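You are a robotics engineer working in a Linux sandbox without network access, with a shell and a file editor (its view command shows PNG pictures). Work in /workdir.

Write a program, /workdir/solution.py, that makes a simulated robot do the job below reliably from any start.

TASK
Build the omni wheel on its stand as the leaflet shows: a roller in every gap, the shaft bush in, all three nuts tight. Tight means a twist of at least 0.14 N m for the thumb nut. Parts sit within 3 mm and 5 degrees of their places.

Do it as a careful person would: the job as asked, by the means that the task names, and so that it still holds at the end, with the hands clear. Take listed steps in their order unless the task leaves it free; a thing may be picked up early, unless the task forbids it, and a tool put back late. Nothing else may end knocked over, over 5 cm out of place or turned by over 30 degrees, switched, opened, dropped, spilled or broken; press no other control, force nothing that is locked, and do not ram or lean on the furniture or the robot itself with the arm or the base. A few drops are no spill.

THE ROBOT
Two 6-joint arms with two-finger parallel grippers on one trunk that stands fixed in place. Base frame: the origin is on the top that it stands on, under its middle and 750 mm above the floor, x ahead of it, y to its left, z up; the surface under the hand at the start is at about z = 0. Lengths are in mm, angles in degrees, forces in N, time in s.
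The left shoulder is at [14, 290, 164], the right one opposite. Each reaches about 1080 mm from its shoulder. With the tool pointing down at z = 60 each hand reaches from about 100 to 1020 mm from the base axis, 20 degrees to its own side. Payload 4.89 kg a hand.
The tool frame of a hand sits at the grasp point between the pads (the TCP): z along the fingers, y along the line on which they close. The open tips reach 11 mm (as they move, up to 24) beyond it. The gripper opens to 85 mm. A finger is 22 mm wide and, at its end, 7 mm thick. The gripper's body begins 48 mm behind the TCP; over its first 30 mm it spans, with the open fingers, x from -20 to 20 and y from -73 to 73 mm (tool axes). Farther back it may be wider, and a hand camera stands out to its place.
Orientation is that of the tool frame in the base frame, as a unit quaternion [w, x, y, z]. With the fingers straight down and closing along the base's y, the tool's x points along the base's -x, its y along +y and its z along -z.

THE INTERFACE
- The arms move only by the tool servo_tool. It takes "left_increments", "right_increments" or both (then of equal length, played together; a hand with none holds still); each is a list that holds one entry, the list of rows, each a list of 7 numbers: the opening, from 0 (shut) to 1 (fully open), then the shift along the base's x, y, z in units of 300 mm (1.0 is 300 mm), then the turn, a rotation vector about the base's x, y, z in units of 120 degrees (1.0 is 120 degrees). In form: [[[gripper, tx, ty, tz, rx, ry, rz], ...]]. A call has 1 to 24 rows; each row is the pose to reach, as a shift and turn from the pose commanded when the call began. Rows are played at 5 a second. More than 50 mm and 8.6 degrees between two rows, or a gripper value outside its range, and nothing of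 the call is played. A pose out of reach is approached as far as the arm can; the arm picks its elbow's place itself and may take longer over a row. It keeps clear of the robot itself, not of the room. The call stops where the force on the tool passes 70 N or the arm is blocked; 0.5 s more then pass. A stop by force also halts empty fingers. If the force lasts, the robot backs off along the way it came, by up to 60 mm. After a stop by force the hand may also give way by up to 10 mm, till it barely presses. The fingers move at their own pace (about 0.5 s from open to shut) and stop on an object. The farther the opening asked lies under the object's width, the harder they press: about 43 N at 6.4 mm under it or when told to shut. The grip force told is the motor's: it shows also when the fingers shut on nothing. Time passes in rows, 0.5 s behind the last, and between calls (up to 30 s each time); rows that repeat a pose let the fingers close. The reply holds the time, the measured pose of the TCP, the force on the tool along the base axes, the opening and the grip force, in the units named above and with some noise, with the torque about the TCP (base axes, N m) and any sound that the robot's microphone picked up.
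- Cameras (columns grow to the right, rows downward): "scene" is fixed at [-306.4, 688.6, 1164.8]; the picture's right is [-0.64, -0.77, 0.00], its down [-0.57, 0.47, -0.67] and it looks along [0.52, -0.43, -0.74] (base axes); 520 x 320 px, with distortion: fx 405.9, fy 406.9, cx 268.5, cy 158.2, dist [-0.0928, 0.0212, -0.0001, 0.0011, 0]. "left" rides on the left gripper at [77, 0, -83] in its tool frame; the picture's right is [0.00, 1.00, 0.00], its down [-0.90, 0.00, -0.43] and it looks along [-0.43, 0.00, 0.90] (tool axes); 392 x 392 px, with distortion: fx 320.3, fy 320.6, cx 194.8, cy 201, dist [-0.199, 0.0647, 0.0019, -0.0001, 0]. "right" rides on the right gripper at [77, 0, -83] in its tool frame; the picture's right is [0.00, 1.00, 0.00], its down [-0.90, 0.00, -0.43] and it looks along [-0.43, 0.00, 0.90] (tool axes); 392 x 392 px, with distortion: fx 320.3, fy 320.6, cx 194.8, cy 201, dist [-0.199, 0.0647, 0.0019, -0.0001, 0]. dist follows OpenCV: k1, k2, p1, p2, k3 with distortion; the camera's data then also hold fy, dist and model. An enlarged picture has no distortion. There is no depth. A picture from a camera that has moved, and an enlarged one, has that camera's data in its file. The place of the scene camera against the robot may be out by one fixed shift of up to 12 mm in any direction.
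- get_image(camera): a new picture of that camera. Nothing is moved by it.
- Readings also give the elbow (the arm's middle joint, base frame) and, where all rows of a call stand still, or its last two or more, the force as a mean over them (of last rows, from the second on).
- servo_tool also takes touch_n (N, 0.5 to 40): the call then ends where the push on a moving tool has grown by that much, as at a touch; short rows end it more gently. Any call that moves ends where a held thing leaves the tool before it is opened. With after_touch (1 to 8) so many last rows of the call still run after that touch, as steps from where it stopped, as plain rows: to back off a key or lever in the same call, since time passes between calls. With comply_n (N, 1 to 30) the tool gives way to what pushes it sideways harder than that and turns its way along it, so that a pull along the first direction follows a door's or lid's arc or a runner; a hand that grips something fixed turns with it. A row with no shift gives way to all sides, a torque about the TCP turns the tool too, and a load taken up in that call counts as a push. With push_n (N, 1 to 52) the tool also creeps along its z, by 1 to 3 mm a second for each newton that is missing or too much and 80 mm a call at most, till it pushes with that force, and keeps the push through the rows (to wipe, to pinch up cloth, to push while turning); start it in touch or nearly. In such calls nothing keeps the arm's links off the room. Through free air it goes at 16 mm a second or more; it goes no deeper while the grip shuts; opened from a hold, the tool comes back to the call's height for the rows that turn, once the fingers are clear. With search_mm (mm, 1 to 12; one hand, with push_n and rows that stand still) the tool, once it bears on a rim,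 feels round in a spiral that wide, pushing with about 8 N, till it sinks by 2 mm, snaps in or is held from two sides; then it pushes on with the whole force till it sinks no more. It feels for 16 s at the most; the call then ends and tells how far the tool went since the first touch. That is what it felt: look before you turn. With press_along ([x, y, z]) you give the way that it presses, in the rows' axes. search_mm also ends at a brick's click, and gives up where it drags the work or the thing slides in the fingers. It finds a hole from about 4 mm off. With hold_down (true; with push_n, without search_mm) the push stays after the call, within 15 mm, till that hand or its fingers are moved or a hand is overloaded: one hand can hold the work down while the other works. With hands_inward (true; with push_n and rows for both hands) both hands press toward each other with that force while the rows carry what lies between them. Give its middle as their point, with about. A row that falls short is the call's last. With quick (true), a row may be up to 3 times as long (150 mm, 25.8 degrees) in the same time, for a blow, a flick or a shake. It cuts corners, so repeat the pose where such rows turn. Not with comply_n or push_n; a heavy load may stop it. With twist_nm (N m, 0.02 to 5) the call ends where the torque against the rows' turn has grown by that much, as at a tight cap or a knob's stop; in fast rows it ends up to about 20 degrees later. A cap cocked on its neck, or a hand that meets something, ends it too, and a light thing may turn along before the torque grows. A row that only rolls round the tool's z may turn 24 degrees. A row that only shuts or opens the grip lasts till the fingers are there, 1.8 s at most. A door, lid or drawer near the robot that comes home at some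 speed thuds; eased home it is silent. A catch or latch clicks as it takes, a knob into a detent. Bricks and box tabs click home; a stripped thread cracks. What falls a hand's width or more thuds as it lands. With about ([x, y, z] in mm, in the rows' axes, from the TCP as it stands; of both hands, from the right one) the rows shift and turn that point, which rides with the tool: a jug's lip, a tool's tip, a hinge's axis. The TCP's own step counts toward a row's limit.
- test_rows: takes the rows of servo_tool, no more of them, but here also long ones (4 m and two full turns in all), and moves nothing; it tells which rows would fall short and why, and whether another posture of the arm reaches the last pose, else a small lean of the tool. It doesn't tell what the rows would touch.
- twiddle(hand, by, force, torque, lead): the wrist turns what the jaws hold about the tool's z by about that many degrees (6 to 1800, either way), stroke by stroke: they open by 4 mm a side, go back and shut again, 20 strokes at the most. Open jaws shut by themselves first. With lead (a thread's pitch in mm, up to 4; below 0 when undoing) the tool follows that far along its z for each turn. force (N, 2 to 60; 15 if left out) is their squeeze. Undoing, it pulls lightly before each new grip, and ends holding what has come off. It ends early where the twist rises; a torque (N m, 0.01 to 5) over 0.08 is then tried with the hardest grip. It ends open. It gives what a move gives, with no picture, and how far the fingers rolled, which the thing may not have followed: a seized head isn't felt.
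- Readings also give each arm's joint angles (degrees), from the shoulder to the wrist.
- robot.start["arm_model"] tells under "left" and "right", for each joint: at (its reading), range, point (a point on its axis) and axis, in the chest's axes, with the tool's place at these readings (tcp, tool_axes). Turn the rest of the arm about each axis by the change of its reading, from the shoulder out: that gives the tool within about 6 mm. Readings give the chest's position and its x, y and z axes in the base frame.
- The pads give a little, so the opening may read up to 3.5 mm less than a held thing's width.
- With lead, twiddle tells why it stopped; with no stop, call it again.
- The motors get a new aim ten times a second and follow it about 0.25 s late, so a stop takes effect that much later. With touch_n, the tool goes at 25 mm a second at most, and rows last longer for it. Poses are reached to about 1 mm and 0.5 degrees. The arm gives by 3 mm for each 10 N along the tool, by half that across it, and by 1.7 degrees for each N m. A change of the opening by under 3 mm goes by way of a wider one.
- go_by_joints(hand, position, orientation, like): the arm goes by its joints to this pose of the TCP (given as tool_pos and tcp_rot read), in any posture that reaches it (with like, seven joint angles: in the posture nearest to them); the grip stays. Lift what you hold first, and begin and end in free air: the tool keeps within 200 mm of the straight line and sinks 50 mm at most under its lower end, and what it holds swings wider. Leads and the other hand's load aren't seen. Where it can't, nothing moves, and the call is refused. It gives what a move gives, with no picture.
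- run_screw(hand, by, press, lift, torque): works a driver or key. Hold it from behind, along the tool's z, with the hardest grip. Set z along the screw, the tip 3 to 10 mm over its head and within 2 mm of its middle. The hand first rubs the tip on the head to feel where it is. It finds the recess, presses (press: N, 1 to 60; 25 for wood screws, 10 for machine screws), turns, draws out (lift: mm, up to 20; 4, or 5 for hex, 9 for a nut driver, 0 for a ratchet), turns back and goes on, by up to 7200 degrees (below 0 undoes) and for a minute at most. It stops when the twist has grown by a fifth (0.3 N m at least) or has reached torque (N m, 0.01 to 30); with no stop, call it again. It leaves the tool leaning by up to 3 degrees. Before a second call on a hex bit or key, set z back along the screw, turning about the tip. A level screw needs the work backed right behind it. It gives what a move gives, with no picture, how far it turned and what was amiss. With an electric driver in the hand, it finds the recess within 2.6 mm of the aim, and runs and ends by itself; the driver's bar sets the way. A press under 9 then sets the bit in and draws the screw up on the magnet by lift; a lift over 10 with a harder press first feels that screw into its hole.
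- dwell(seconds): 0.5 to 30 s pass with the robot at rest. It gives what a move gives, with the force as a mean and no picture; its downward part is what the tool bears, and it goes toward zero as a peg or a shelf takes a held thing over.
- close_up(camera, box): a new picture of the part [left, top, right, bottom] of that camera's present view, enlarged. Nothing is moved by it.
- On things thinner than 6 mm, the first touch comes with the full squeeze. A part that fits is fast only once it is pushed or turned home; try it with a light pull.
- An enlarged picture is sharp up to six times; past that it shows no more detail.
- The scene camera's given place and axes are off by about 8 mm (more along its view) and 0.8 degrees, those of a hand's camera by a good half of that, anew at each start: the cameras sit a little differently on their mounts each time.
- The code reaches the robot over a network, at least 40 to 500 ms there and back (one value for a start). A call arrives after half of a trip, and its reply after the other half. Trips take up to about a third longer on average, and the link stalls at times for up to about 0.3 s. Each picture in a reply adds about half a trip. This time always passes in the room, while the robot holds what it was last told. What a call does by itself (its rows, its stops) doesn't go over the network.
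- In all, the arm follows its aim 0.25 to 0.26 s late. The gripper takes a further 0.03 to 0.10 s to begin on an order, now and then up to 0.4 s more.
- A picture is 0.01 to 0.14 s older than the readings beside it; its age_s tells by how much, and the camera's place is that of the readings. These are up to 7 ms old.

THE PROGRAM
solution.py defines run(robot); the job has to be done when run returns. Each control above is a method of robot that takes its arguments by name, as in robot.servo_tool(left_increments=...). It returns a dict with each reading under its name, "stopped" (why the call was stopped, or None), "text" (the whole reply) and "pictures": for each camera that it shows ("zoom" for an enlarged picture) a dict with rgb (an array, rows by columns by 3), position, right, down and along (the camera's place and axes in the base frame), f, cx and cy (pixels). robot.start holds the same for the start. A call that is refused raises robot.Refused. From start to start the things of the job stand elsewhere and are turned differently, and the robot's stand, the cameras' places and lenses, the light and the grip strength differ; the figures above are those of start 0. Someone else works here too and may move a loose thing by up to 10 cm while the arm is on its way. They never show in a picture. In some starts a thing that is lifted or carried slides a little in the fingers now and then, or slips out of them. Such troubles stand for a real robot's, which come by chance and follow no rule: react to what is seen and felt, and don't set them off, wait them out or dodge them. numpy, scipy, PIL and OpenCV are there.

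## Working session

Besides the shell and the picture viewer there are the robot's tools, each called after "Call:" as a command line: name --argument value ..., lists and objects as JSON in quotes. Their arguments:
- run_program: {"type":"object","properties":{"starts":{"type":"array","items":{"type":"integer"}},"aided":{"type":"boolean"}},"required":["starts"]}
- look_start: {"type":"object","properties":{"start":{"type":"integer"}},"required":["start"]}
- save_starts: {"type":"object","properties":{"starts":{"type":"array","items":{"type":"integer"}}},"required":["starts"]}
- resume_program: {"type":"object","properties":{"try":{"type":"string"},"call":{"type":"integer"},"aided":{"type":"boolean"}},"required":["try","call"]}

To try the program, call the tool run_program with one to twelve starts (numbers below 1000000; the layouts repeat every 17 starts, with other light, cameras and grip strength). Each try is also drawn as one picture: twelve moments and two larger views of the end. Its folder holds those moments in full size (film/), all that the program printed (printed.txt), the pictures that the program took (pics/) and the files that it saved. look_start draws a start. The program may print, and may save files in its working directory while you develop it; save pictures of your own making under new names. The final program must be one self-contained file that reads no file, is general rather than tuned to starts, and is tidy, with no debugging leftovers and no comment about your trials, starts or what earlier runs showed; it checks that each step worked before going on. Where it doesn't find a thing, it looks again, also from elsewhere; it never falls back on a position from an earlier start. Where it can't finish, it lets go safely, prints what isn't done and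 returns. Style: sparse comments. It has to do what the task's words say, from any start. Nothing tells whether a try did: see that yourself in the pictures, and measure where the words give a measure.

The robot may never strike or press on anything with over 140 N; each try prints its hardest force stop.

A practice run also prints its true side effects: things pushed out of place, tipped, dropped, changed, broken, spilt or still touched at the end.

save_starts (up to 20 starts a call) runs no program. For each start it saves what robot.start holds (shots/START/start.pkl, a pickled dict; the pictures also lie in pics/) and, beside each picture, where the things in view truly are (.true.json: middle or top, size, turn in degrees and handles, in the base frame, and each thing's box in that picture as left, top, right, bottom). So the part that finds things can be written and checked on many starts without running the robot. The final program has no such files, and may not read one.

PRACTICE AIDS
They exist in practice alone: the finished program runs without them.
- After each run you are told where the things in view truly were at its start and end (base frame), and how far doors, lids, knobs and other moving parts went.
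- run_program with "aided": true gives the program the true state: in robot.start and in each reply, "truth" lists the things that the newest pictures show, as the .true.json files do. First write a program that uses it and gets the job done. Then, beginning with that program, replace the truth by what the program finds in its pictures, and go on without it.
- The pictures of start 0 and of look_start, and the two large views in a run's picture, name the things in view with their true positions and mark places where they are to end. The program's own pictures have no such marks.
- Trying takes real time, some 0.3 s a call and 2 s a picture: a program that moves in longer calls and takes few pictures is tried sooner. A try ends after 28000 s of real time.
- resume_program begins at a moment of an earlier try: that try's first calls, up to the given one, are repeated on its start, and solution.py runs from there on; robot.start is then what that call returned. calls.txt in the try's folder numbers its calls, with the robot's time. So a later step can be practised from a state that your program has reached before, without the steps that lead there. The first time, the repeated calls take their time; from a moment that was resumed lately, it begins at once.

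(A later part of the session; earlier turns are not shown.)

Call:
run_program --starts '[104,105,106,107,108,109,110,111,112,113,117,119]'

```text
start 104: the program ran to its end; ended at 1321 s after 892 calls; force stops 0; side effects: none; picture: runs/035_start104/film.png
truly, at the start (base frame, mm): roller carrier middle [278.0, 414.0, 16.0], turned -74.0 degrees; rubber roller middle [450.0, -100.0, 22.0], turned -90.0 degrees; rubber roller middle [450.0, -152.0, 22.0], turned -90.0 degrees; rubber roller middle [450.0, -204.0, 22.0], turned -90.0 degrees; rubber roller middle [450.0, -256.0, 22.0], turned -90.0 degrees; rubber roller middle [450.0, -308.0, 22.0], turned -90.0 degrees; rubber roller middle [450.0, -360.0, 22.0], turned -90.0 degrees; carrier cover middle [430.0, 425.0, 13.0], turned -94.0 degrees; roller carrier middle [243.0, 249.0, 16.0], turned 25.0 degrees; rubber roller middle [365.0, -100.0, 22.0], turned -90.0 degrees; rubber roller middle [365.0, -152.0, 22.0], turned -90.0 degrees; rubber roller middle [365.0, -204.0, 22.0], turned -90.0 degrees; rubber roller middle [365.0, -256.0, 22.0], turned -90.0 degrees; rubber roller middle [365.0, -308.0, 22.0], turned -90.0 degrees; rubber roller middle [365.0, -360.0, 22.0], turned -90.0 degrees; carrier cover middle [436.0, 248.0, 13.0], turned -73.0 degrees
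truly, at the end (base frame, mm): roller carrier middle [330.0, 50.0, 42.0], turned -90.0 degrees; rubber roller middle [304.0, 7.0, 73.0], turned -120.0 degrees; rubber roller middle [305.0, 93.0, 73.0], turned -60.0 degrees; rubber roller middle [330.0, 0.0, 47.0], turned -90.0 degrees; rubber roller middle [380.0, 51.0, 73.0], turned 0.0 degrees; rubber roller middle [287.0, 75.0, 47.0], turned -30.0 degrees; carrier cover middle [330.0, 50.0, 55.0], turned 150.0 degrees; roller carrier middle [330.0, 50.0, 68.0], turned 30.0 degrees; rubber roller middle [355.0, 7.0, 73.0], turned -60.0 degrees; rubber roller middle [354.0, 93.0, 73.0], turned -120.0 degrees; rubber roller middle [280.0, 51.0, 73.0], turned -180.0 degrees; rubber roller middle [329.0, 100.0, 47.0], turned -90.0 degrees; rubber roller middle [287.0, 25.0, 47.0], turned 30.0 degrees; carrier cover middle [330.0, 50.0, 81.0], turned -90.0 degrees; shaft bush middle [330.0, 50.0, 67.0], turned 9.0 degrees; thumb nut middle [316.0, 26.0, 93.0], turned 116.0 degrees
white cover: it slipped out; trying again
The wheel is built.

start 105: the program ran to its end; ended at 1181 s after 858 calls; force stops 0; side effects: none; picture: runs/035_start105/film.png
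truly, at the start (base frame, mm): roller carrier middle [232.0, 397.0, 16.0], turned -131.0 degrees; rubber roller middle [432.0, -206.0, 22.0], turned -88.0 degrees; rubber roller middle [434.0, -258.0, 22.0], turned -88.0 degrees; rubber roller middle [437.0, -310.0, 22.0], turned -88.0 degrees; rubber roller middle [439.0, -362.0, 22.0], turned -88.0 degrees; rubber roller middle [441.0, -414.0, 22.0], turned -88.0 degrees; rubber roller middle [443.0, -465.0, 22.0], turned -88.0 degrees; carrier cover middle [417.0, 418.0, 11.0], turned 178.0 degrees; roller carrier middle [247.0, 240.0, 16.0], turned 2.0 degrees; rubber roller middle [347.0, -209.0, 22.0], turned -88.0 degrees; rubber roller middle [350.0, -261.0, 22.0], turned -88.0 degrees; rubber roller middle [352.0, -313.0, 22.0], turned -88.0 degrees; rubber roller middle [354.0, -365.0, 22.0], turned -88.0 degrees; rubber roller middle [356.0, -417.0, 22.0], turned -88.0 degrees; rubber roller middle [359.0, -469.0, 22.0], turned -88.0 degrees; carrier cover middle [442.0, 166.0, 13.0], turned -57.0 degrees
truly, at the end (base frame, mm): roller carrier middle [329.0, -51.0, 42.0], turned -90.0 degrees; rubber roller middle [379.0, -51.0, 72.0], turned 0.0 degrees; rubber roller middle [305.0, -7.0, 72.0], turned 120.0 degrees; rubber roller middle [330.0, -101.0, 47.0], turned 90.0 degrees; carrier cover middle [330.0, -51.0, 55.0], turned 150.0 degrees; roller carrier middle [330.0, -51.0, 68.0], turned 30.0 degrees; rubber roller middle [355.0, -8.0, 72.0], turned -120.0 degrees; rubber roller middle [280.0, -51.0, 72.0], turned 0.0 degrees; rubber roller middle [305.0, -94.0, 73.0], turned 60.0 degrees; rubber roller middle [354.0, -94.0, 73.0], turned 119.0 degrees; rubber roller middle [286.0, -76.0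, 47.0], turned 29.0 degrees; carrier cover middle [330.0, -51.0, 81.0], turned -90.0 degrees; shaft bush middle [329.0, -51.0, 67.0], turned -14.0 degrees; thumb nut middle [316.0, -75.0, 93.0], turned 42.0 degrees; drink bottle cap middle [631.0, -514.0, 228.0], turned -65.0 degrees; wheel parts board middle [348.0, -340.0, 12.0], turned -88.0 degrees
The wheel is built.

start 106: the program ran to its end; ended at 1271 s after 906 calls; force stops 0; side effects: none; picture: runs/035_start106/film.png
truly, at the start (base frame, mm): roller carrier middle [228.0, 332.0, 16.0], turned 161.0 degrees; rubber roller middle [453.0, -194.0, 22.0], turned -93.0 degrees; rubber roller middle [450.0, -246.0, 22.0], turned -93.0 degrees; rubber roller middle [447.0, -298.0, 22.0], turned -93.0 degrees; rubber roller middle [444.0, -350.0, 22.0], turned -93.0 degrees; rubber roller middle [441.0, -402.0, 22.0], turned -93.0 degrees; rubber roller middle [438.0, -454.0, 22.0], turned -93.0 degrees; carrier cover middle [440.0, 308.0, 13.0], turned -98.0 degrees; roller carrier middle [234.0, 152.0, 16.0], turned -88.0 degrees; rubber roller middle [368.0, -189.0, 22.0], turned -93.0 degrees; rubber roller middle [365.0, -241.0, 22.0], turned -93.0 degrees; rubber roller middle [362.0, -293.0, 22.0], turned -93.0 degrees; rubber roller middle [359.0, -345.0, 22.0], turned -93.0 degrees; rubber roller middle [356.0, -397.0, 22.0], turned -93.0 degrees; rubber roller middle [353.0, -449.0, 22.0], turned -93.0 degrees; carrier cover middle [440.0, 152.0, 13.0], turned -58.0 degrees
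truly, at the end (base frame, mm): roller carrier middle [329.0, -50.0, 42.0], turned 150.0 degrees; rubber roller middle [329.0, -101.0, 47.0], turned -90.0 degrees; rubber roller middle [354.0, -7.0, 73.0], turned 60.0 degrees; rubber roller middle [379.0, -50.0, 72.0], turned 0.0 degrees; rubber roller middle [329.0, 0.0, 47.0], turned 90.0 degrees; carrier cover middle [329.0, -50.0, 55.0], turned -90.0 degrees; roller carrier middle [329.0, -50.0, 68.0], turned -90.0 degrees; rubber roller middle [305.0, -94.0, 72.0], turned -120.0 degrees; rubber roller middle [279.0, -50.0, 72.0], turned -179.0 degrees; rubber roller middle [286.0, -76.0, 47.0], turned -150.0 degrees; rubber roller middle [304.0, -7.0, 73.0], turned 120.0 degrees; rubber roller middle [355.0, -93.0, 72.0], turned 120.0 degrees; carrier cover middle [329.0, -50.0, 81.0], turned -90.0 degrees; shaft bush middle [329.0, -50.0, 67.0], turned 111.0 degrees; thumb nut middle [316.0, -74.0, 93.0], turned 172.0 degrees; thumb nut middle [358.0, -50.0, 93.0], turned -177.0 degrees
bush: it slipped out; trying again
The wheel is built.

start 107: the program ran to its end; ended at 1516 s after 1080 calls; force stops 0; side effects: none; picture: runs/035_start107/film.png
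truly, at the start (base frame, mm): rubber roller middle [450.0, -150.0, 22.0], turned -90.0 degrees; rubber roller middle [450.0, -202.0, 22.0], turned -90.0 degrees; rubber roller middle [450.0, -254.0, 22.0], turned -90.0 degrees; rubber roller middle [450.0, -306.0, 22.0], turned -90.0 degrees; rubber roller middle [450.0, -358.0, 22.0], turned -90.0 degrees; rubber roller middle [450.0, -410.0, 22.0], turned -90.0 degrees; carrier cover middle [435.0, 379.0, 13.0], turned -97.0 degrees; roller carrier middle [205.0, 202.0, 16.0], turned -32.0 degrees; rubber roller middle [365.0, -150.0, 22.0], turned -90.0 degrees; rubber roller middle [365.0, -202.0, 22.0], turned -90.0 degrees; rubber roller middle [365.0, -254.0, 22.0], turned -90.0 degrees; rubber roller middle [365.0, -306.0, 22.0], turned -90.0 degrees; rubber roller middle [365.0, -358.0, 22.0], turned -90.0 degrees; rubber roller middle [365.0, -410.0, 22.0], turned -90.0 degrees; carrier cover middle [437.0, 223.0, 13.0], turned -57.0 degrees; shaft bush middle [236.0, -277.0, 39.0], turned -2.0 degrees
truly, at the end (base frame, mm): roller carrier middle [329.0, 0.0, 42.0], turned -91.0 degrees; rubber roller middle [279.0, -1.0, 73.0], turned 180.0 degrees; rubber roller middle [286.0, -25.0, 47.0], turned -152.0 degrees; rubber roller middle [287.0, 25.0, 47.0], turned -32.0 degrees; rubber roller middle [355.0, 42.0, 72.0], turned 60.0 degrees; carrier cover middle [329.0, -1.0, 55.0], turned 149.0 degrees; roller carrier middle [330.0, -1.0, 68.0], turned -90.0 degrees; rubber roller middle [305.0, -45.0, 73.0], turned -120.0 degrees; rubber roller middle [329.0, -50.0, 47.0], turned -91.0 degrees; rubber roller middle [379.0, -1.0, 72.0], turned 0.0 degrees; rubber roller middle [305.0, 43.0,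 72.0], turned 120.0 degrees; rubber roller middle [354.0, -44.0, 73.0], turned 120.0 degrees; carrier cover middle [330.0, -1.0, 81.0], turned -90.0 degrees; shaft bush middle [329.0, 0.0, 67.0], turned 53.0 degrees; thumb nut middle [316.0, -24.0, 93.0], turned 58.0 degrees; thumb nut middle [316.0, 24.0, 93.0], turned -128.0 degrees
grey cover: it slipped out; trying again
grey cover: it is not seated; trying again
bush: it slipped out; trying again
nut: it slipped out; trying again
The wheel is built.

start 108: the program ran to its end; ended at 1303 s after 957 calls; force stops 0; side effects: none; picture: runs/035_start108/film.png
truly, at the start (base frame, mm): roller carrier middle [210.0, 334.0, 15.0], turned -107.0 degrees; rubber roller middle [455.0, -219.0, 22.0], turned -95.0 degrees; rubber roller middle [451.0, -271.0, 22.0], turned -95.0 degrees; rubber roller middle [446.0, -323.0, 22.0], turned -95.0 degrees; rubber roller middle [442.0, -375.0, 22.0], turned -95.0 degrees; rubber roller middle [438.0, -427.0, 22.0], turned -95.0 degrees; rubber roller middle [433.0, -478.0, 22.0], turned -95.0 degrees; carrier cover middle [431.0, 344.0, 13.0], turned 152.0 degrees; roller carrier middle [297.0, 167.0, 16.0], turned -107.0 degrees; rubber roller middle [370.0, -212.0, 22.0], turned -95.0 degrees; rubber roller middle [366.0, -264.0, 22.0], turned -95.0 degrees; rubber roller middle [362.0, -316.0, 22.0], turned -95.0 degrees; rubber roller middle [357.0, -368.0, 22.0], turned -95.0 degrees; rubber roller middle [353.0, -419.0, 22.0], turned -95.0 degrees; rubber roller middle [349.0, -471.0, 22.0], turned -95.0 degrees; carrier cover middle [446.0, 126.0, 13.0], turned -86.0 degrees
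truly, at the end (base frame, mm): roller carrier middle [330.0, -50.0, 42.0], turned -91.0 degrees; rubber roller middle [329.0, -100.0, 47.0], turned -91.0 degrees; rubber roller middle [286.0, -75.0, 47.0], turned 29.0 degrees; rubber roller middle [280.0, -50.0, 73.0], turned 0.0 degrees; rubber roller middle [330.0, 0.0, 47.0], turned 90.0 degrees; carrier cover middle [330.0, -50.0, 55.0], turned 149.0 degrees; roller carrier middle [330.0, -50.0, 68.0], turned -90.0 degrees; rubber roller middle [355.0, -7.0, 72.0], turned -120.0 degrees; rubber roller middle [380.0, -50.0, 72.0], turned 180.0 degrees; rubber roller middle [304.0, -93.0, 73.0], turned 60.0 degrees; rubber roller middle [305.0, -7.0, 73.0], turned 120.0 degrees; rubber roller middle [287.0, -24.0, 47.0], turned -30.0 degrees; carrier cover middle [330.0, -50.0, 81.0], turned -90.0 degrees; shaft bush middle [330.0, -50.0, 67.0], turned -76.0 degrees; thumb nut middle [316.0, -74.0, 93.0], turned 102.0 degrees; thumb nut middle [316.0, -26.0, 93.0], turned -150.0 degrees
nut: it has been moved; trying again
nut: it has been moved; trying again
The wheel is built.

start 109: the program ran to its end; ended at 1639 s after 1001 calls; force stops 0; side effects: none; picture: runs/035_start109/film.png
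truly, at the start (base frame, mm): roller carrier middle [228.0, 440.0, 16.0], turned 129.0 degrees; rubber roller middle [451.0, -92.0, 22.0], turned -91.0 degrees; rubber roller middle [450.0, -144.0, 22.0], turned -91.0 degrees; rubber roller middle [449.0, -196.0, 22.0], turned -91.0 degrees; rubber roller middle [447.0, -248.0, 22.0], turned -91.0 degrees; rubber roller middle [446.0, -300.0, 22.0], turned -91.0 degrees; rubber roller middle [445.0, -352.0, 22.0], turned -91.0 degrees; roller carrier middle [237.0, 206.0, 16.0], turned -5.0 degrees; rubber roller middle [366.0, -90.0, 22.0], turned -91.0 degrees; rubber roller middle [365.0, -142.0, 22.0], turned -91.0 degrees; rubber roller middle [364.0, -194.0, 22.0], turned -91.0 degrees; rubber roller middle [362.0, -246.0, 22.0], turned -91.0 degrees; rubber roller middle [361.0, -298.0, 22.0], turned -91.0 degrees; rubber roller middle [360.0, -350.0, 22.0], turned -91.0 degrees; carrier cover middle [417.0, 272.0, 13.0], turned -55.0 degrees; shaft bush middle [450.0, -1.0, 31.0], turned 40.0 degrees
truly, at the end (base frame, mm): roller carrier middle [330.0, 50.0, 42.0], turned 149.0 degrees; rubber roller middle [280.0, 50.0, 72.0], turned 180.0 degrees; rubber roller middle [304.0, 7.0, 72.0], turned -120.0 degrees; rubber roller middle [355.0, 92.0, 72.0], turned -120.0 degrees; rubber roller middle [286.0, 26.0, 47.0], turned 29.0 degrees; carrier cover middle [330.0, 50.0, 55.0], turned 149.0 degrees; roller carrier middle [330.0, 50.0, 68.0], turned 30.0 degrees; rubber roller middle [354.0, 6.0, 72.0], turned -61.0 degrees; rubber roller middle [329.0, 0.0, 47.0], turned -91.0 degrees; rubber roller middle [379.0, 49.0, 72.0], turned 180.0 degrees; rubber roller middle [305.0, 93.0, 72.0], turned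 -60.0 degrees; carrier cover middle [330.0, 50.0, 81.0], turned -90.0 degrees; shaft bush middle [330.0, 50.0, 67.0], turned 52.0 degrees; thumb nut middle [316.0, 74.0, 93.0], turned 70.0 degrees; thumb nut middle [316.0, 26.0, 93.0], turned -54.0 degrees; thumb nut middle [358.0, 50.0, 93.0], turned -36.0 degrees
white cover: it slipped out; trying again
nut: it slipped out; trying again
The wheel is built.

start 110: the program ran to its end; ended at 1255 s after 934 calls; force stops 0; side effects: none; picture: runs/035_start110/film.png
truly, at the start (base frame, mm): roller carrier middle [263.0, 440.0, 16.0], turned -163.0 degrees; rubber roller middle [444.0, -107.0, 22.0], turned -91.0 degrees; rubber roller middle [444.0, -159.0, 22.0], turned -91.0 degrees; rubber roller middle [443.0, -211.0, 22.0], turned -91.0 degrees; rubber roller middle [442.0, -263.0, 22.0], turned -91.0 degrees; rubber roller middle [442.0, -315.0, 22.0], turned -91.0 degrees; rubber roller middle [441.0, -367.0, 22.0], turned -91.0 degrees; carrier cover middle [416.0, 424.0, 13.0], turned -93.0 degrees; roller carrier middle [255.0, 249.0, 16.0], turned 11.0 degrees; rubber roller middle [359.0, -106.0, 22.0], turned -91.0 degrees; rubber roller middle [359.0, -158.0, 22.0], turned -91.0 degrees; rubber roller middle [358.0, -210.0, 22.0], turned -91.0 degrees; rubber roller middle [357.0, -262.0, 22.0], turned -91.0 degrees; rubber roller middle [357.0, -314.0, 22.0], turned -91.0 degrees; rubber roller middle [356.0, -366.0, 22.0], turned -91.0 degrees; carrier cover middle [425.0, 248.0, 13.0], turned 76.0 degrees
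truly, at the end (base frame, mm): roller carrier middle [329.0, 50.0, 42.0], turned 150.0 degrees; rubber roller middle [355.0, 6.0, 73.0], turned -60.0 degrees; rubber roller middle [305.0, 6.0, 73.0], turned -120.0 degrees; rubber roller middle [329.0, 0.0, 47.0], turned 89.0 degrees; rubber roller middle [286.0, 75.0, 47.0], turned -30.0 degrees; carrier cover middle [329.0, 50.0, 55.0], turned 150.0 degrees; roller carrier middle [330.0, 49.0, 68.0], turned 30.0 degrees; rubber roller middle [280.0, 49.0, 72.0], turned -179.0 degrees; rubber roller middle [355.0, 92.0, 72.0], turned -120.0 degrees; rubber roller middle [379.0, 49.0, 73.0], turned 180.0 degrees; rubber roller middle [305.0, 93.0, 72.0], turned 120.0 degrees; rubber roller middle [286.0, 25.0, 47.0], turned 30.0 degrees; carrier cover middle [330.0, 49.0, 81.0], turned 30.0 degrees; shaft bush middle [329.0, 50.0, 67.0], turned 147.0 degrees; thumb nut middle [316.0, 26.0, 93.0], turned 77.0 degrees; thumb nut middle [358.0, 50.0, 93.0], turned 18.0 degrees
white cover: it is not seated; trying again
The wheel is built.

start 111: the program ran to its end; ended at 1297 s after 908 calls; force stops 0; side effects: none; picture: runs/035_start111/film.png
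truly, at the start (base frame, mm): roller carrier middle [242.0, 329.0, 16.0], turned 92.0 degrees; rubber roller middle [450.0, -200.0, 22.0], turned -90.0 degrees; rubber roller middle [450.0, -252.0, 22.0], turned -90.0 degrees; rubber roller middle [450.0, -304.0, 22.0], turned -90.0 degrees; rubber roller middle [450.0, -356.0, 22.0], turned -90.0 degrees; rubber roller middle [450.0, -408.0, 22.0], turned -90.0 degrees; rubber roller middle [450.0, -460.0, 22.0], turned -90.0 degrees; carrier cover middle [448.0, 340.0, 13.0], turned 12.0 degrees; roller carrier middle [225.0, 121.0, 16.0], turned 169.0 degrees; rubber roller middle [365.0, -200.0, 22.0], turned -90.0 degrees; rubber roller middle [365.0, -252.0, 22.0], turned -90.0 degrees; rubber roller middle [365.0, -304.0, 22.0], turned -90.0 degrees; rubber roller middle [365.0, -356.0, 22.0], turned -90.0 degrees; rubber roller middle [365.0, -408.0, 22.0], turned -90.0 degrees; rubber roller middle [365.0, -460.0, 22.0], turned -90.0 degrees; carrier cover middle [459.0, 153.0, 13.0], turned -100.0 degrees
truly, at the end (base frame, mm): roller carrier middle [329.0, -50.0, 42.0], turned 30.0 degrees; rubber roller middle [329.0, -1.0, 47.0], turned -90.0 degrees; rubber roller middle [286.0, -76.0, 47.0], turned 29.0 degrees; rubber roller middle [304.0, -8.0, 72.0], turned 120.0 degrees; carrier cover middle [329.0, -51.0, 55.0], turned -90.0 degrees; roller carrier middle [329.0, -51.0, 68.0], turned 150.0 degrees; rubber roller middle [355.0, -8.0, 72.0], turned -119.0 degrees; rubber roller middle [279.0, -51.0, 72.0], turned -179.0 degrees; rubber roller middle [355.0, -94.0, 72.0], turned -60.0 degrees; rubber roller middle [285.0, -26.0, 47.0], turned -30.0 degrees; rubber roller middle [305.0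, -94.0, 72.0], turned 60.0 degrees; rubber roller middle [329.0, -101.0, 47.0], turned 90.0 degrees; carrier cover middle [329.0, -51.0, 81.0], turned -90.0 degrees; shaft bush middle [329.0, -51.0, 67.0], turned -165.0 degrees; thumb nut middle [316.0, -75.0, 93.0], turned -154.0 degrees; thumb nut middle [316.0, -26.0, 93.0], turned 34.0 degrees
orange carrier: it slipped out; trying again
roller: it slipped out; trying again
The wheel is built.

start 112: the program ran to its end; ended at 1296 s after 929 calls; force stops 0; side effects: none; picture: runs/035_start112/film.png
truly, at the start (base frame, mm): roller carrier middle [258.0, 372.0, 16.0], turned 133.0 degrees; rubber roller middle [450.0, -200.0, 22.0], turned -90.0 degrees; rubber roller middle [450.0, -252.0, 22.0], turned -90.0 degrees; rubber roller middle [450.0, -304.0, 22.0], turned -90.0 degrees; rubber roller middle [450.0, -356.0, 22.0], turned -90.0 degrees; rubber roller middle [450.0, -408.0, 22.0], turned -90.0 degrees; rubber roller middle [450.0, -460.0, 22.0], turned -90.0 degrees; carrier cover middle [426.0, 365.0, 13.0], turned 103.0 degrees; roller carrier middle [236.0, 174.0, 16.0], turned 16.0 degrees; rubber roller middle [365.0, -200.0, 22.0], turned -90.0 degrees; rubber roller middle [365.0, -252.0, 22.0], turned -90.0 degrees; rubber roller middle [365.0, -304.0, 22.0], turned -90.0 degrees; rubber roller middle [365.0, -356.0, 22.0], turned -90.0 degrees; rubber roller middle [365.0, -408.0, 22.0], turned -90.0 degrees; rubber roller middle [365.0, -460.0, 22.0], turned -90.0 degrees; carrier cover middle [434.0, 200.0, 13.0], turned -92.0 degrees
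truly, at the end (base frame, mm): roller carrier middle [329.0, -50.0, 42.0], turned 150.0 degrees; rubber roller middle [286.0, -76.0, 47.0], turned -151.0 degrees; rubber roller middle [354.0, -95.0, 72.0], turned -60.0 degrees; rubber roller middle [280.0, -51.0, 73.0], turned -1.0 degrees; rubber roller middle [305.0, -8.0, 72.0], turned 120.0 degrees; carrier cover middle [329.0, -51.0, 55.0], turned 30.0 degrees; roller carrier middle [329.0, -51.0, 68.0], turned 30.0 degrees; rubber roller middle [355.0, -8.0, 72.0], turned -120.0 degrees; rubber roller middle [305.0, -95.0, 72.0], turned 60.0 degrees; rubber roller middle [329.0, -100.0, 47.0], turned 89.0 degrees; carrier cover middle [329.0, -51.0, 81.0], turned -90.0 degrees; shaft bush middle [329.0, -51.0, 67.0], turned 62.0 degrees; thumb nut middle [316.0, -75.0, 93.0], turned 51.0 degrees; drink bottle cap middle [631.0, -514.0, 228.0], turned -65.0 degrees; wheel parts board middle [360.0, -330.0, 12.0], turned -90.0 degrees; drink bottle middle [631.0, -514.0, 118.0], turned -65.0 degrees
The wheel is built.

start 113: the program ran to its end; ended at 1265 s after 909 calls; force stops 0; side effects: none; picture: runs/035_start113/film.png
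truly, at the start (base frame, mm): roller carrier middle [278.0, 364.0, 16.0], turned -2.0 degrees; rubber roller middle [436.0, -218.0, 22.0], turned -88.0 degrees; rubber roller middle [437.0, -270.0, 22.0], turned -88.0 degrees; rubber roller middle [439.0, -322.0, 22.0], turned -88.0 degrees; rubber roller middle [440.0, -374.0, 22.0], turned -88.0 degrees; rubber roller middle [442.0, -426.0, 22.0], turned -88.0 degrees; rubber roller middle [444.0, -478.0, 22.0], turned -88.0 degrees; carrier cover middle [444.0, 299.0, 13.0], turned -100.0 degrees; roller carrier middle [208.0, 219.0, 16.0], turned 101.0 degrees; rubber roller middle [351.0, -220.0, 22.0], turned -88.0 degrees; rubber roller middle [352.0, -272.0, 22.0], turned -88.0 degrees; rubber roller middle [354.0, -324.0, 22.0], turned -88.0 degrees; rubber roller middle [356.0, -376.0, 22.0], turned -88.0 degrees; rubber roller middle [357.0, -428.0, 22.0], turned -88.0 degrees; rubber roller middle [359.0, -480.0, 22.0], turned -88.0 degrees; carrier cover middle [439.0, 143.0, 13.0], turned -60.0 degrees
truly, at the end (base frame, mm): roller carrier middle [329.0, -51.0, 42.0], turned -90.0 degrees; rubber roller middle [329.0, -101.0, 47.0], turned -90.0 degrees; rubber roller middle [286.0, -76.0, 47.0], turned 30.0 degrees; rubber roller middle [279.0, -51.0, 72.0], turned 0.0 degrees; rubber roller middle [304.0, -7.0, 72.0], turned 120.0 degrees; carrier cover middle [329.0, -51.0, 55.0], turned -90.0 degrees; roller carrier middle [329.0, -51.0, 68.0], turned 30.0 degrees; rubber roller middle [354.0, -8.0, 72.0], turned -120.0 degrees; rubber roller middle [304.0, -94.0, 72.0], turned -120.0 degrees; rubber roller middle [354.0, -94.0, 72.0], turned 120.0 degrees; carrier cover middle [329.0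, -51.0, 81.0], turned -90.0 degrees; shaft bush middle [329.0, -51.0, 67.0], turned 176.0 degrees; thumb nut middle [316.0, -75.0, 93.0], turned -91.0 degrees; drink bottle cap middle [631.0, -514.0, 228.0], turned -65.0 degrees; wheel parts board middle [350.0, -351.0, 12.0], turned -88.0 degrees; drink bottle middle [631.0, -514.0, 118.0], turned -65.0 degrees
white cover: it has been moved; trying again
The wheel is built.

start 117: the program ran to its end; ended at 1445 s after 953 calls; force stops 0; side effects: none; picture: runs/035_start117/film.png
truly, at the start (base frame, mm): roller carrier middle [241.0, 385.0, 16.0], turned 121.0 degrees; rubber roller middle [450.0, -200.0, 22.0], turned -90.0 degrees; rubber roller middle [450.0, -252.0, 22.0], turned -90.0 degrees; rubber roller middle [450.0, -304.0, 22.0], turned -90.0 degrees; rubber roller middle [450.0, -356.0, 22.0], turned -90.0 degrees; rubber roller middle [450.0, -408.0, 22.0], turned -90.0 degrees; rubber roller middle [450.0, -460.0, 22.0], turned -90.0 degrees; carrier cover middle [431.0, 340.0, 13.0], turned -94.0 degrees; roller carrier middle [211.0, 165.0, 16.0], turned -161.0 degrees; rubber roller middle [365.0, -200.0, 22.0], turned -90.0 degrees; rubber roller middle [365.0, -252.0, 22.0], turned -90.0 degrees; rubber roller middle [365.0, -304.0, 22.0], turned -90.0 degrees; rubber roller middle [365.0, -356.0, 22.0], turned -90.0 degrees; rubber roller middle [365.0, -408.0, 22.0], turned -90.0 degrees; rubber roller middle [365.0, -460.0, 22.0], turned -90.0 degrees; carrier cover middle [442.0, 184.0, 13.0], turned -54.0 degrees
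truly, at the end (base frame, mm): roller carrier middle [329.0, -51.0, 42.0], turned 149.0 degrees; rubber roller middle [286.0, -25.0, 47.0], turned 149.0 degrees; rubber roller middle [379.0, -52.0, 73.0], turned 0.0 degrees; rubber roller middle [286.0, -75.0, 47.0], turned 28.0 degrees; rubber roller middle [329.0, -100.0, 47.0], turned 89.0 degrees; rubber roller middle [330.0, -1.0, 47.0], turned 89.0 degrees; carrier cover middle [329.0, -51.0, 55.0], turned -91.0 degrees; roller carrier middle [330.0, -51.0, 68.0], turned 150.0 degrees; rubber roller middle [305.0, -8.0, 73.0], turned -60.0 degrees; rubber roller middle [280.0, -51.0, 73.0], turned -180.0 degrees; rubber roller middle [355.0, -8.0, 73.0], turned 60.0 degrees; rubber roller middle [305.0, -94.0, 73.0], turned 60.0 degrees; rubber roller middle [355.0, -94.0, 73.0], turned 119.0 degrees; carrier cover middle [329.0, -51.0, 81.0], turned -90.0 degrees; shaft bush middle [330.0, -50.0, 67.0], turned 94.0 degrees; thumb nut middle [315.0, -75.0, 93.0], turned -128.0 degrees
white cover: it has been moved; trying again
The wheel is built.

start 119: the program ran to its end; ended at 1600 s after 1139 calls; force stops 0; side effects: none; picture: runs/035_start119/film.png
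truly, at the start (base frame, mm): roller carrier middle [199.0, 303.0, 16.0], turned 50.0 degrees; rubber roller middle [400.0, -150.0, 22.0], turned -90.0 degrees; rubber roller middle [400.0, -202.0, 22.0], turned -90.0 degrees; rubber roller middle [400.0, -254.0, 22.0], turned -90.0 degrees; rubber roller middle [400.0, -306.0, 22.0], turned -90.0 degrees; rubber roller middle [400.0, -358.0, 22.0], turned -90.0 degrees; rubber roller middle [400.0, -410.0, 22.0], turned -90.0 degrees; carrier cover middle [400.0, 349.0, 13.0], turned -79.0 degrees; roller carrier middle [402.0, 169.0, 16.0], turned 166.0 degrees; rubber roller middle [315.0, -150.0, 22.0], turned -90.0 degrees; rubber roller middle [315.0, -202.0, 22.0], turned -90.0 degrees; rubber roller middle [315.0, -254.0, 22.0], turned -90.0 degrees; rubber roller middle [315.0, -306.0, 22.0], turned -90.0 degrees; rubber roller middle [315.0, -358.0, 22.0], turned -90.0 degrees; rubber roller middle [315.0, -410.0, 22.0], turned -90.0 degrees; carrier cover middle [439.0, -19.0, 5.0], turned -90.0 degrees
truly, at the end (base frame, mm): roller carrier middle [279.0, 0.0, 42.0], turned 29.0 degrees; rubber roller middle [305.0, 42.0, 72.0], turned -120.0 degrees; rubber roller middle [304.0, -44.0, 72.0], turned -60.0 degrees; rubber roller middle [329.0, -1.0, 72.0], turned 180.0 degrees; rubber roller middle [236.0, -25.0, 47.0], turned 28.0 degrees; rubber roller middle [255.0, 43.0, 72.0], turned 120.0 degrees; rubber roller middle [237.0, 25.0, 47.0], turned -31.0 degrees; carrier cover middle [279.0, 0.0, 55.0], turned -91.0 degrees; roller carrier middle [280.0, 0.0, 68.0], turned 150.0 degrees; rubber roller middle [280.0, 50.0, 47.0], turned -91.0 degrees; rubber roller middle [254.0, -44.0,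 72.0], turned -120.0 degrees; rubber roller middle [230.0, -1.0, 72.0], turned 180.0 degrees; rubber roller middle [279.0, -50.0, 47.0], turned 89.0 degrees; carrier cover middle [280.0, 0.0, 81.0], turned -90.0 degrees; shaft bush middle [279.0, 0.0, 67.0], turned 70.0 degrees; thumb nut middle [308.0, 0.0, 93.0], turned 24.0 degrees
nut: it is not on the stud; trying again
nut: it is not on the stud; trying again
nut: it is not on the stud; trying again
nut: it slipped out; trying again
The wheel is built.
```

```bash
cd /workdir; md5sum solution.py; wc -l solution.py; ls runs | tail -15; ls runs/035_start119; ls runs/035_start119/pics | tail -30; cat runs/035_start119/printed.txt
```

```text
40c79bce8afd611a18a2c40cf91d6f59  solution.py
1696 solution.py
034_start98
034_start99
035_start104
035_start105
035_start106
035_start107
035_start108
035_start109
035_start110
035_start111
035_start112
035_start113
035_start117
035_start119
x
calls.txt
film
film.png
pics
printed.txt
solution.py
807_zoom.json
807_zoom.png
837_zoom.json
837_zoom.png
842_zoom.json
842_zoom.png
845_zoom.json
845_zoom.png
875_zoom.json
875_zoom.png
880_zoom.json
880_zoom.png
883_zoom.json
883_zoom.png
913_zoom.json
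913_zoom.png
934_zoom.json
934_zoom.png
937_zoom.json
937_zoom.png
940_zoom.json
940_zoom.png
943_zoom.json
943_zoom.png
947_zoom.json
947_zoom.png
955_zoom.json
955_zoom.png
986_zoom.json
986_zoom.png
nut: it is not on the stud; trying again
nut: it is not on the stud; trying again
nut: it is not on the stud; trying again
nut: it slipped out; trying again
The wheel is built.
```

View /workdir/runs/035_start119/film.png

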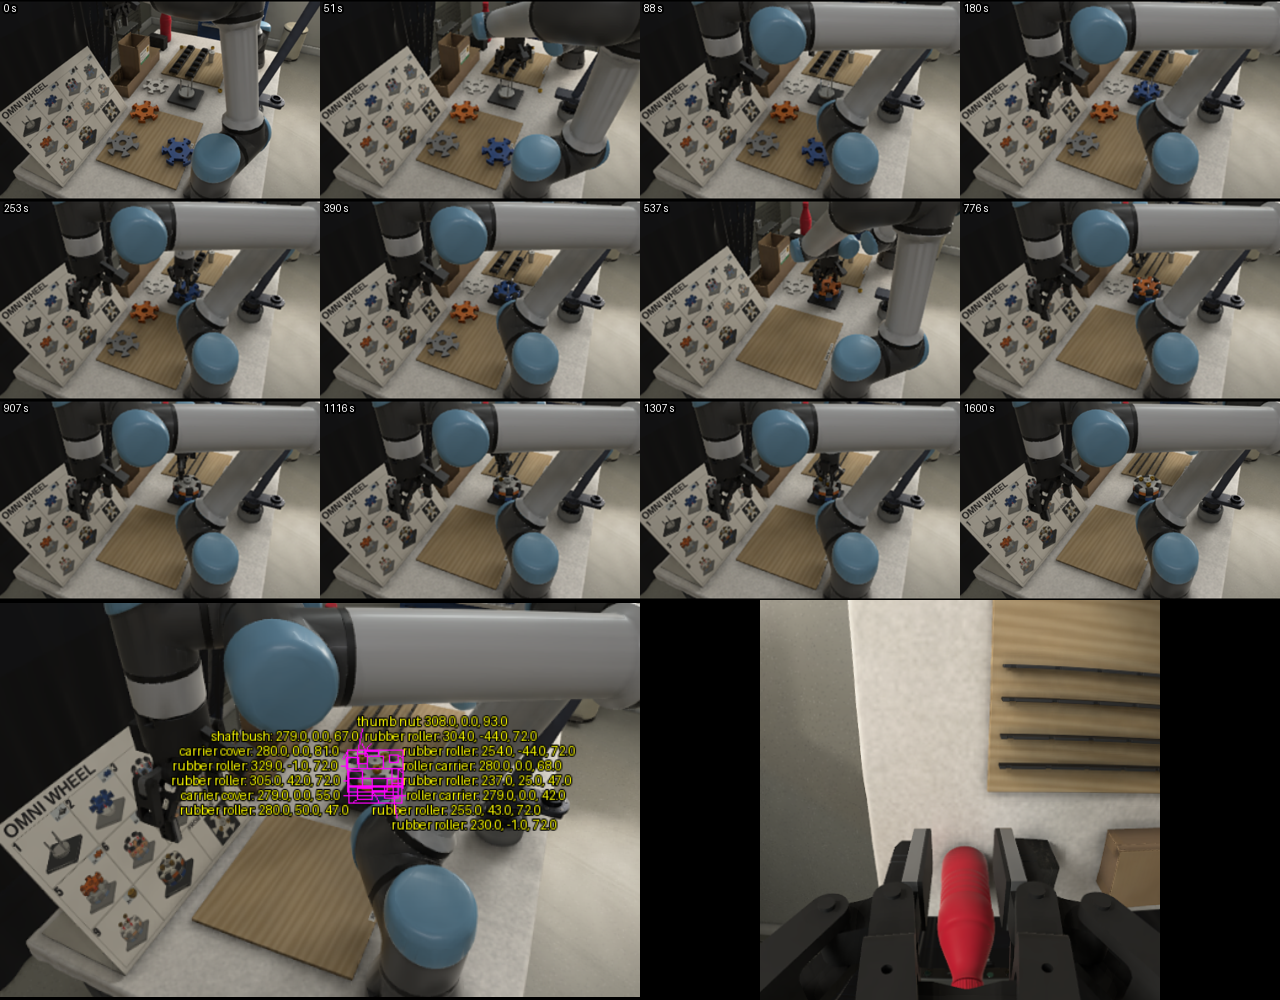

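```bash
cd /workdir; grep -n "not on the stud" -B70 -A60 solution.py | sed -n 1,220p
```

```text
1592-
1593-    def empty_hands(self, item):
1594-        """Puts back what a hand still holds."""
1595-        for arm in self.arms:
1596-            try:
1597-                if arm.load:
1598-                    if not arm.go(rise(25) @ arm.source):
1599-                        arm.move(rise(80) @ arm.aim, rise(150) @ arm.source, rise(25) @ arm.source)
1600-                    arm.move(arm.source, pace=3, touch_n=4)
1601-                    self.release(arm, 12)
1602-            except Lost as loss:
1603-                item.pose, item.place = None, loss.place
1604-
1605-    def check_seated(self, arm, item, seat):
1606-        shape, place = item.shape, seat[:3, 3]
1607-        views = [arm.photograph(place, shape.radius + 10)]
1608-        views.append(arm.look(place, shape.radius + 10, 0, views))
1609-        others = self.table.around(place, shape.radius)
1610-        pose, _ = fit(views, shape, seat, 2, (5, 5, 5, 2, 2, 2), others=others)
1611-        off, turned = misfit(shape, pose, seat)
1612-        if np.mean([agreement(view, shape, pose, others) for view in views]) < 0.5 or off > 2.7 or turned > 4.7:
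1613-            raise Again('it is not seated')
1614-        if isinstance(shape, Plate):
1615-            item.pose = levelled((2 * pose + seat) / 3)
1616-            item.pose[2, 3] = seat[2, 3]
1617-
1618-    # nuts
1619-
1620-    def start_nut(self, arm, seat, tool):
1621-        """Sets the nut on its stud and turns it till the thread has caught."""
1622-        self.lower(arm, rise(5.5) @ seat, tool, 6.5, 3.5)
1623-        angles = np.arange(8, arm.yaw - arm.heading(arm.aim) + 155, 8)
1624-        arm.play([seat @ spin(-angle) @ inv(seat) @ arm.aim for angle in angles], twist_nm=0.12)
1625-
1626-    def stroke(self, arm, nut, hold, first, last, opening, twist):
1627-        """Grips the nut anew at the yaw first and turns it toward last; tells whether the twist was reached.
1628-
1629-        nut is the place on the nut's axis at the TCP's height, and hold the TCP's distance from that axis.
1630-        """
1631-        def arc(start, end):
1632-            yaws = np.linspace(start, end, int(abs(end - start) / (8.2 if hold else 22.5)) + 2)
1633-            return [frame(nut) @ spin(yaw) @ frame((hold, 0, 0)) @ DOWN for yaw in yaws]
1634-
1635-        arm.grip(NUT.width + 7, 1)
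1636-        arm.play(arc(arm.yaw, first))
1637-        arm.grip(opening, 1)
1638-        return 'torque grew' in arm.play(arc(first, last), twist_nm=twist) and arm.width > NUT.width - 3
1639-
1640-    def run_down(self, arm, seat):
1641-        """Spins the nut down by its top with long strokes, the finger tips just over the bush's head."""
1642-        nut = seat[:3, 3] + (5.7 + tip_reach(NUT.width)) * UP
1643-        heading = arm.heading(tool_pose(nut, 0))
1644-        arm.grip(NUT.width + 10, 1)
1645-        if distance(arm.aim, frame(nut)) > 12:
1646-            arm.reach(tool_pose(nut + 20 * UP, heading))
1647-        arm.move(tool_pose(nut, arm.yaw), pace=5, touch_n=6)
1648-        for count in range(12):
1649-            stiff = self.stroke(arm, nut, 0, heading + 155, heading - 155, NUT.width - 2.5, 0.12)
1650-            if (stiff or count >= 5) and self.nut_height(arm, seat) < 2.7:
1651-                arm.grip(NUT.width + 7, 1)
1652-                return arm.lift(12)
1653-        self.release(arm)
1654-        raise Again('it does not run down')
1655-
1656-    def nut_height(self, arm, seat):
1657-        view = arm.photograph(seat[:3, 3] + 3 * UP, 28)
1658-        found = [fit([view], NUT, rise(height) @ seat, 2, (0.02, 0.02, 5, 0.1, 0.1, 0.1)) for height in (0, 3, 6)]
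1659-        pose, score = max(found, key=lambda result: result[1])
1660-        if score < SURE:
1661-            self.release(arm)
1662:            raise Again('it is not on the stud')
1663-        return (pose - seat)[2, 3]
1664-
1665-    def tighten(self, arm, seat):
1666-        """Turns the nut tight with short strokes, the pads low on it and set outward to clear the bush."""
1667-        nut = seat[:3, 3] + (tip_reach(NUT.width) - 2.5) * UP
1668-        heading, outward = arm.heading(tool_pose(nut, 0)), heading_of((seat - self.scout.stand)[:, 3])
1669-        middle = heading + wrapped(outward - heading, 180)
1670-        hold = 6 * np.cos(np.radians(middle - outward))
1671-        start = frame(nut) @ spin(middle) @ frame((hold, 0, 0)) @ DOWN
1672-        arm.opening = NUT.width + 7
1673-        arm.reach(rise(22) @ start)
1674-        if arm.move(start, pace=5, touch_n=6) and distance(arm.pose, start) > 2:
1675-            arm.lift(25)
1676-            raise Again('the fingers met something')
1677-        stroke = functools.partial(self.stroke, arm, nut, hold, middle + 32, middle - 32, 0)
1678-        # A weak grip slips on the knurl, so the margin is given up if it cannot be had.
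1679-        reached = (twist for twist in 14 * [1.3 * TIGHT] + 10 * [1.1 * TIGHT] if stroke(twist))
1680-        tight = len(list(itertools.islice(reached, 2))) == 2
1681-        if tight and not stroke(1.8 * TIGHT):
1682-            stroke(1.8 * TIGHT)
1683-        self.release(arm)
1684-        if not tight:
1685-            raise Again('it does not get tight')
1686-
1687-
1688-def run(robot):
1689-    job = Job(robot)
1690-    try:
1691-        job.build()
1692-        print('The wheel is built.')
1693-    except (Failed, Again, robot.Refused) as trouble:
1694-        missing = [shape.name for shape in ORDER[max(0, len(job.table.built) - 1):]]
1695-        print(f'Not finished: {trouble}. Still to do: {", ".join(missing) or "checking the nuts"}.')
1696-    job.withdraw()
```

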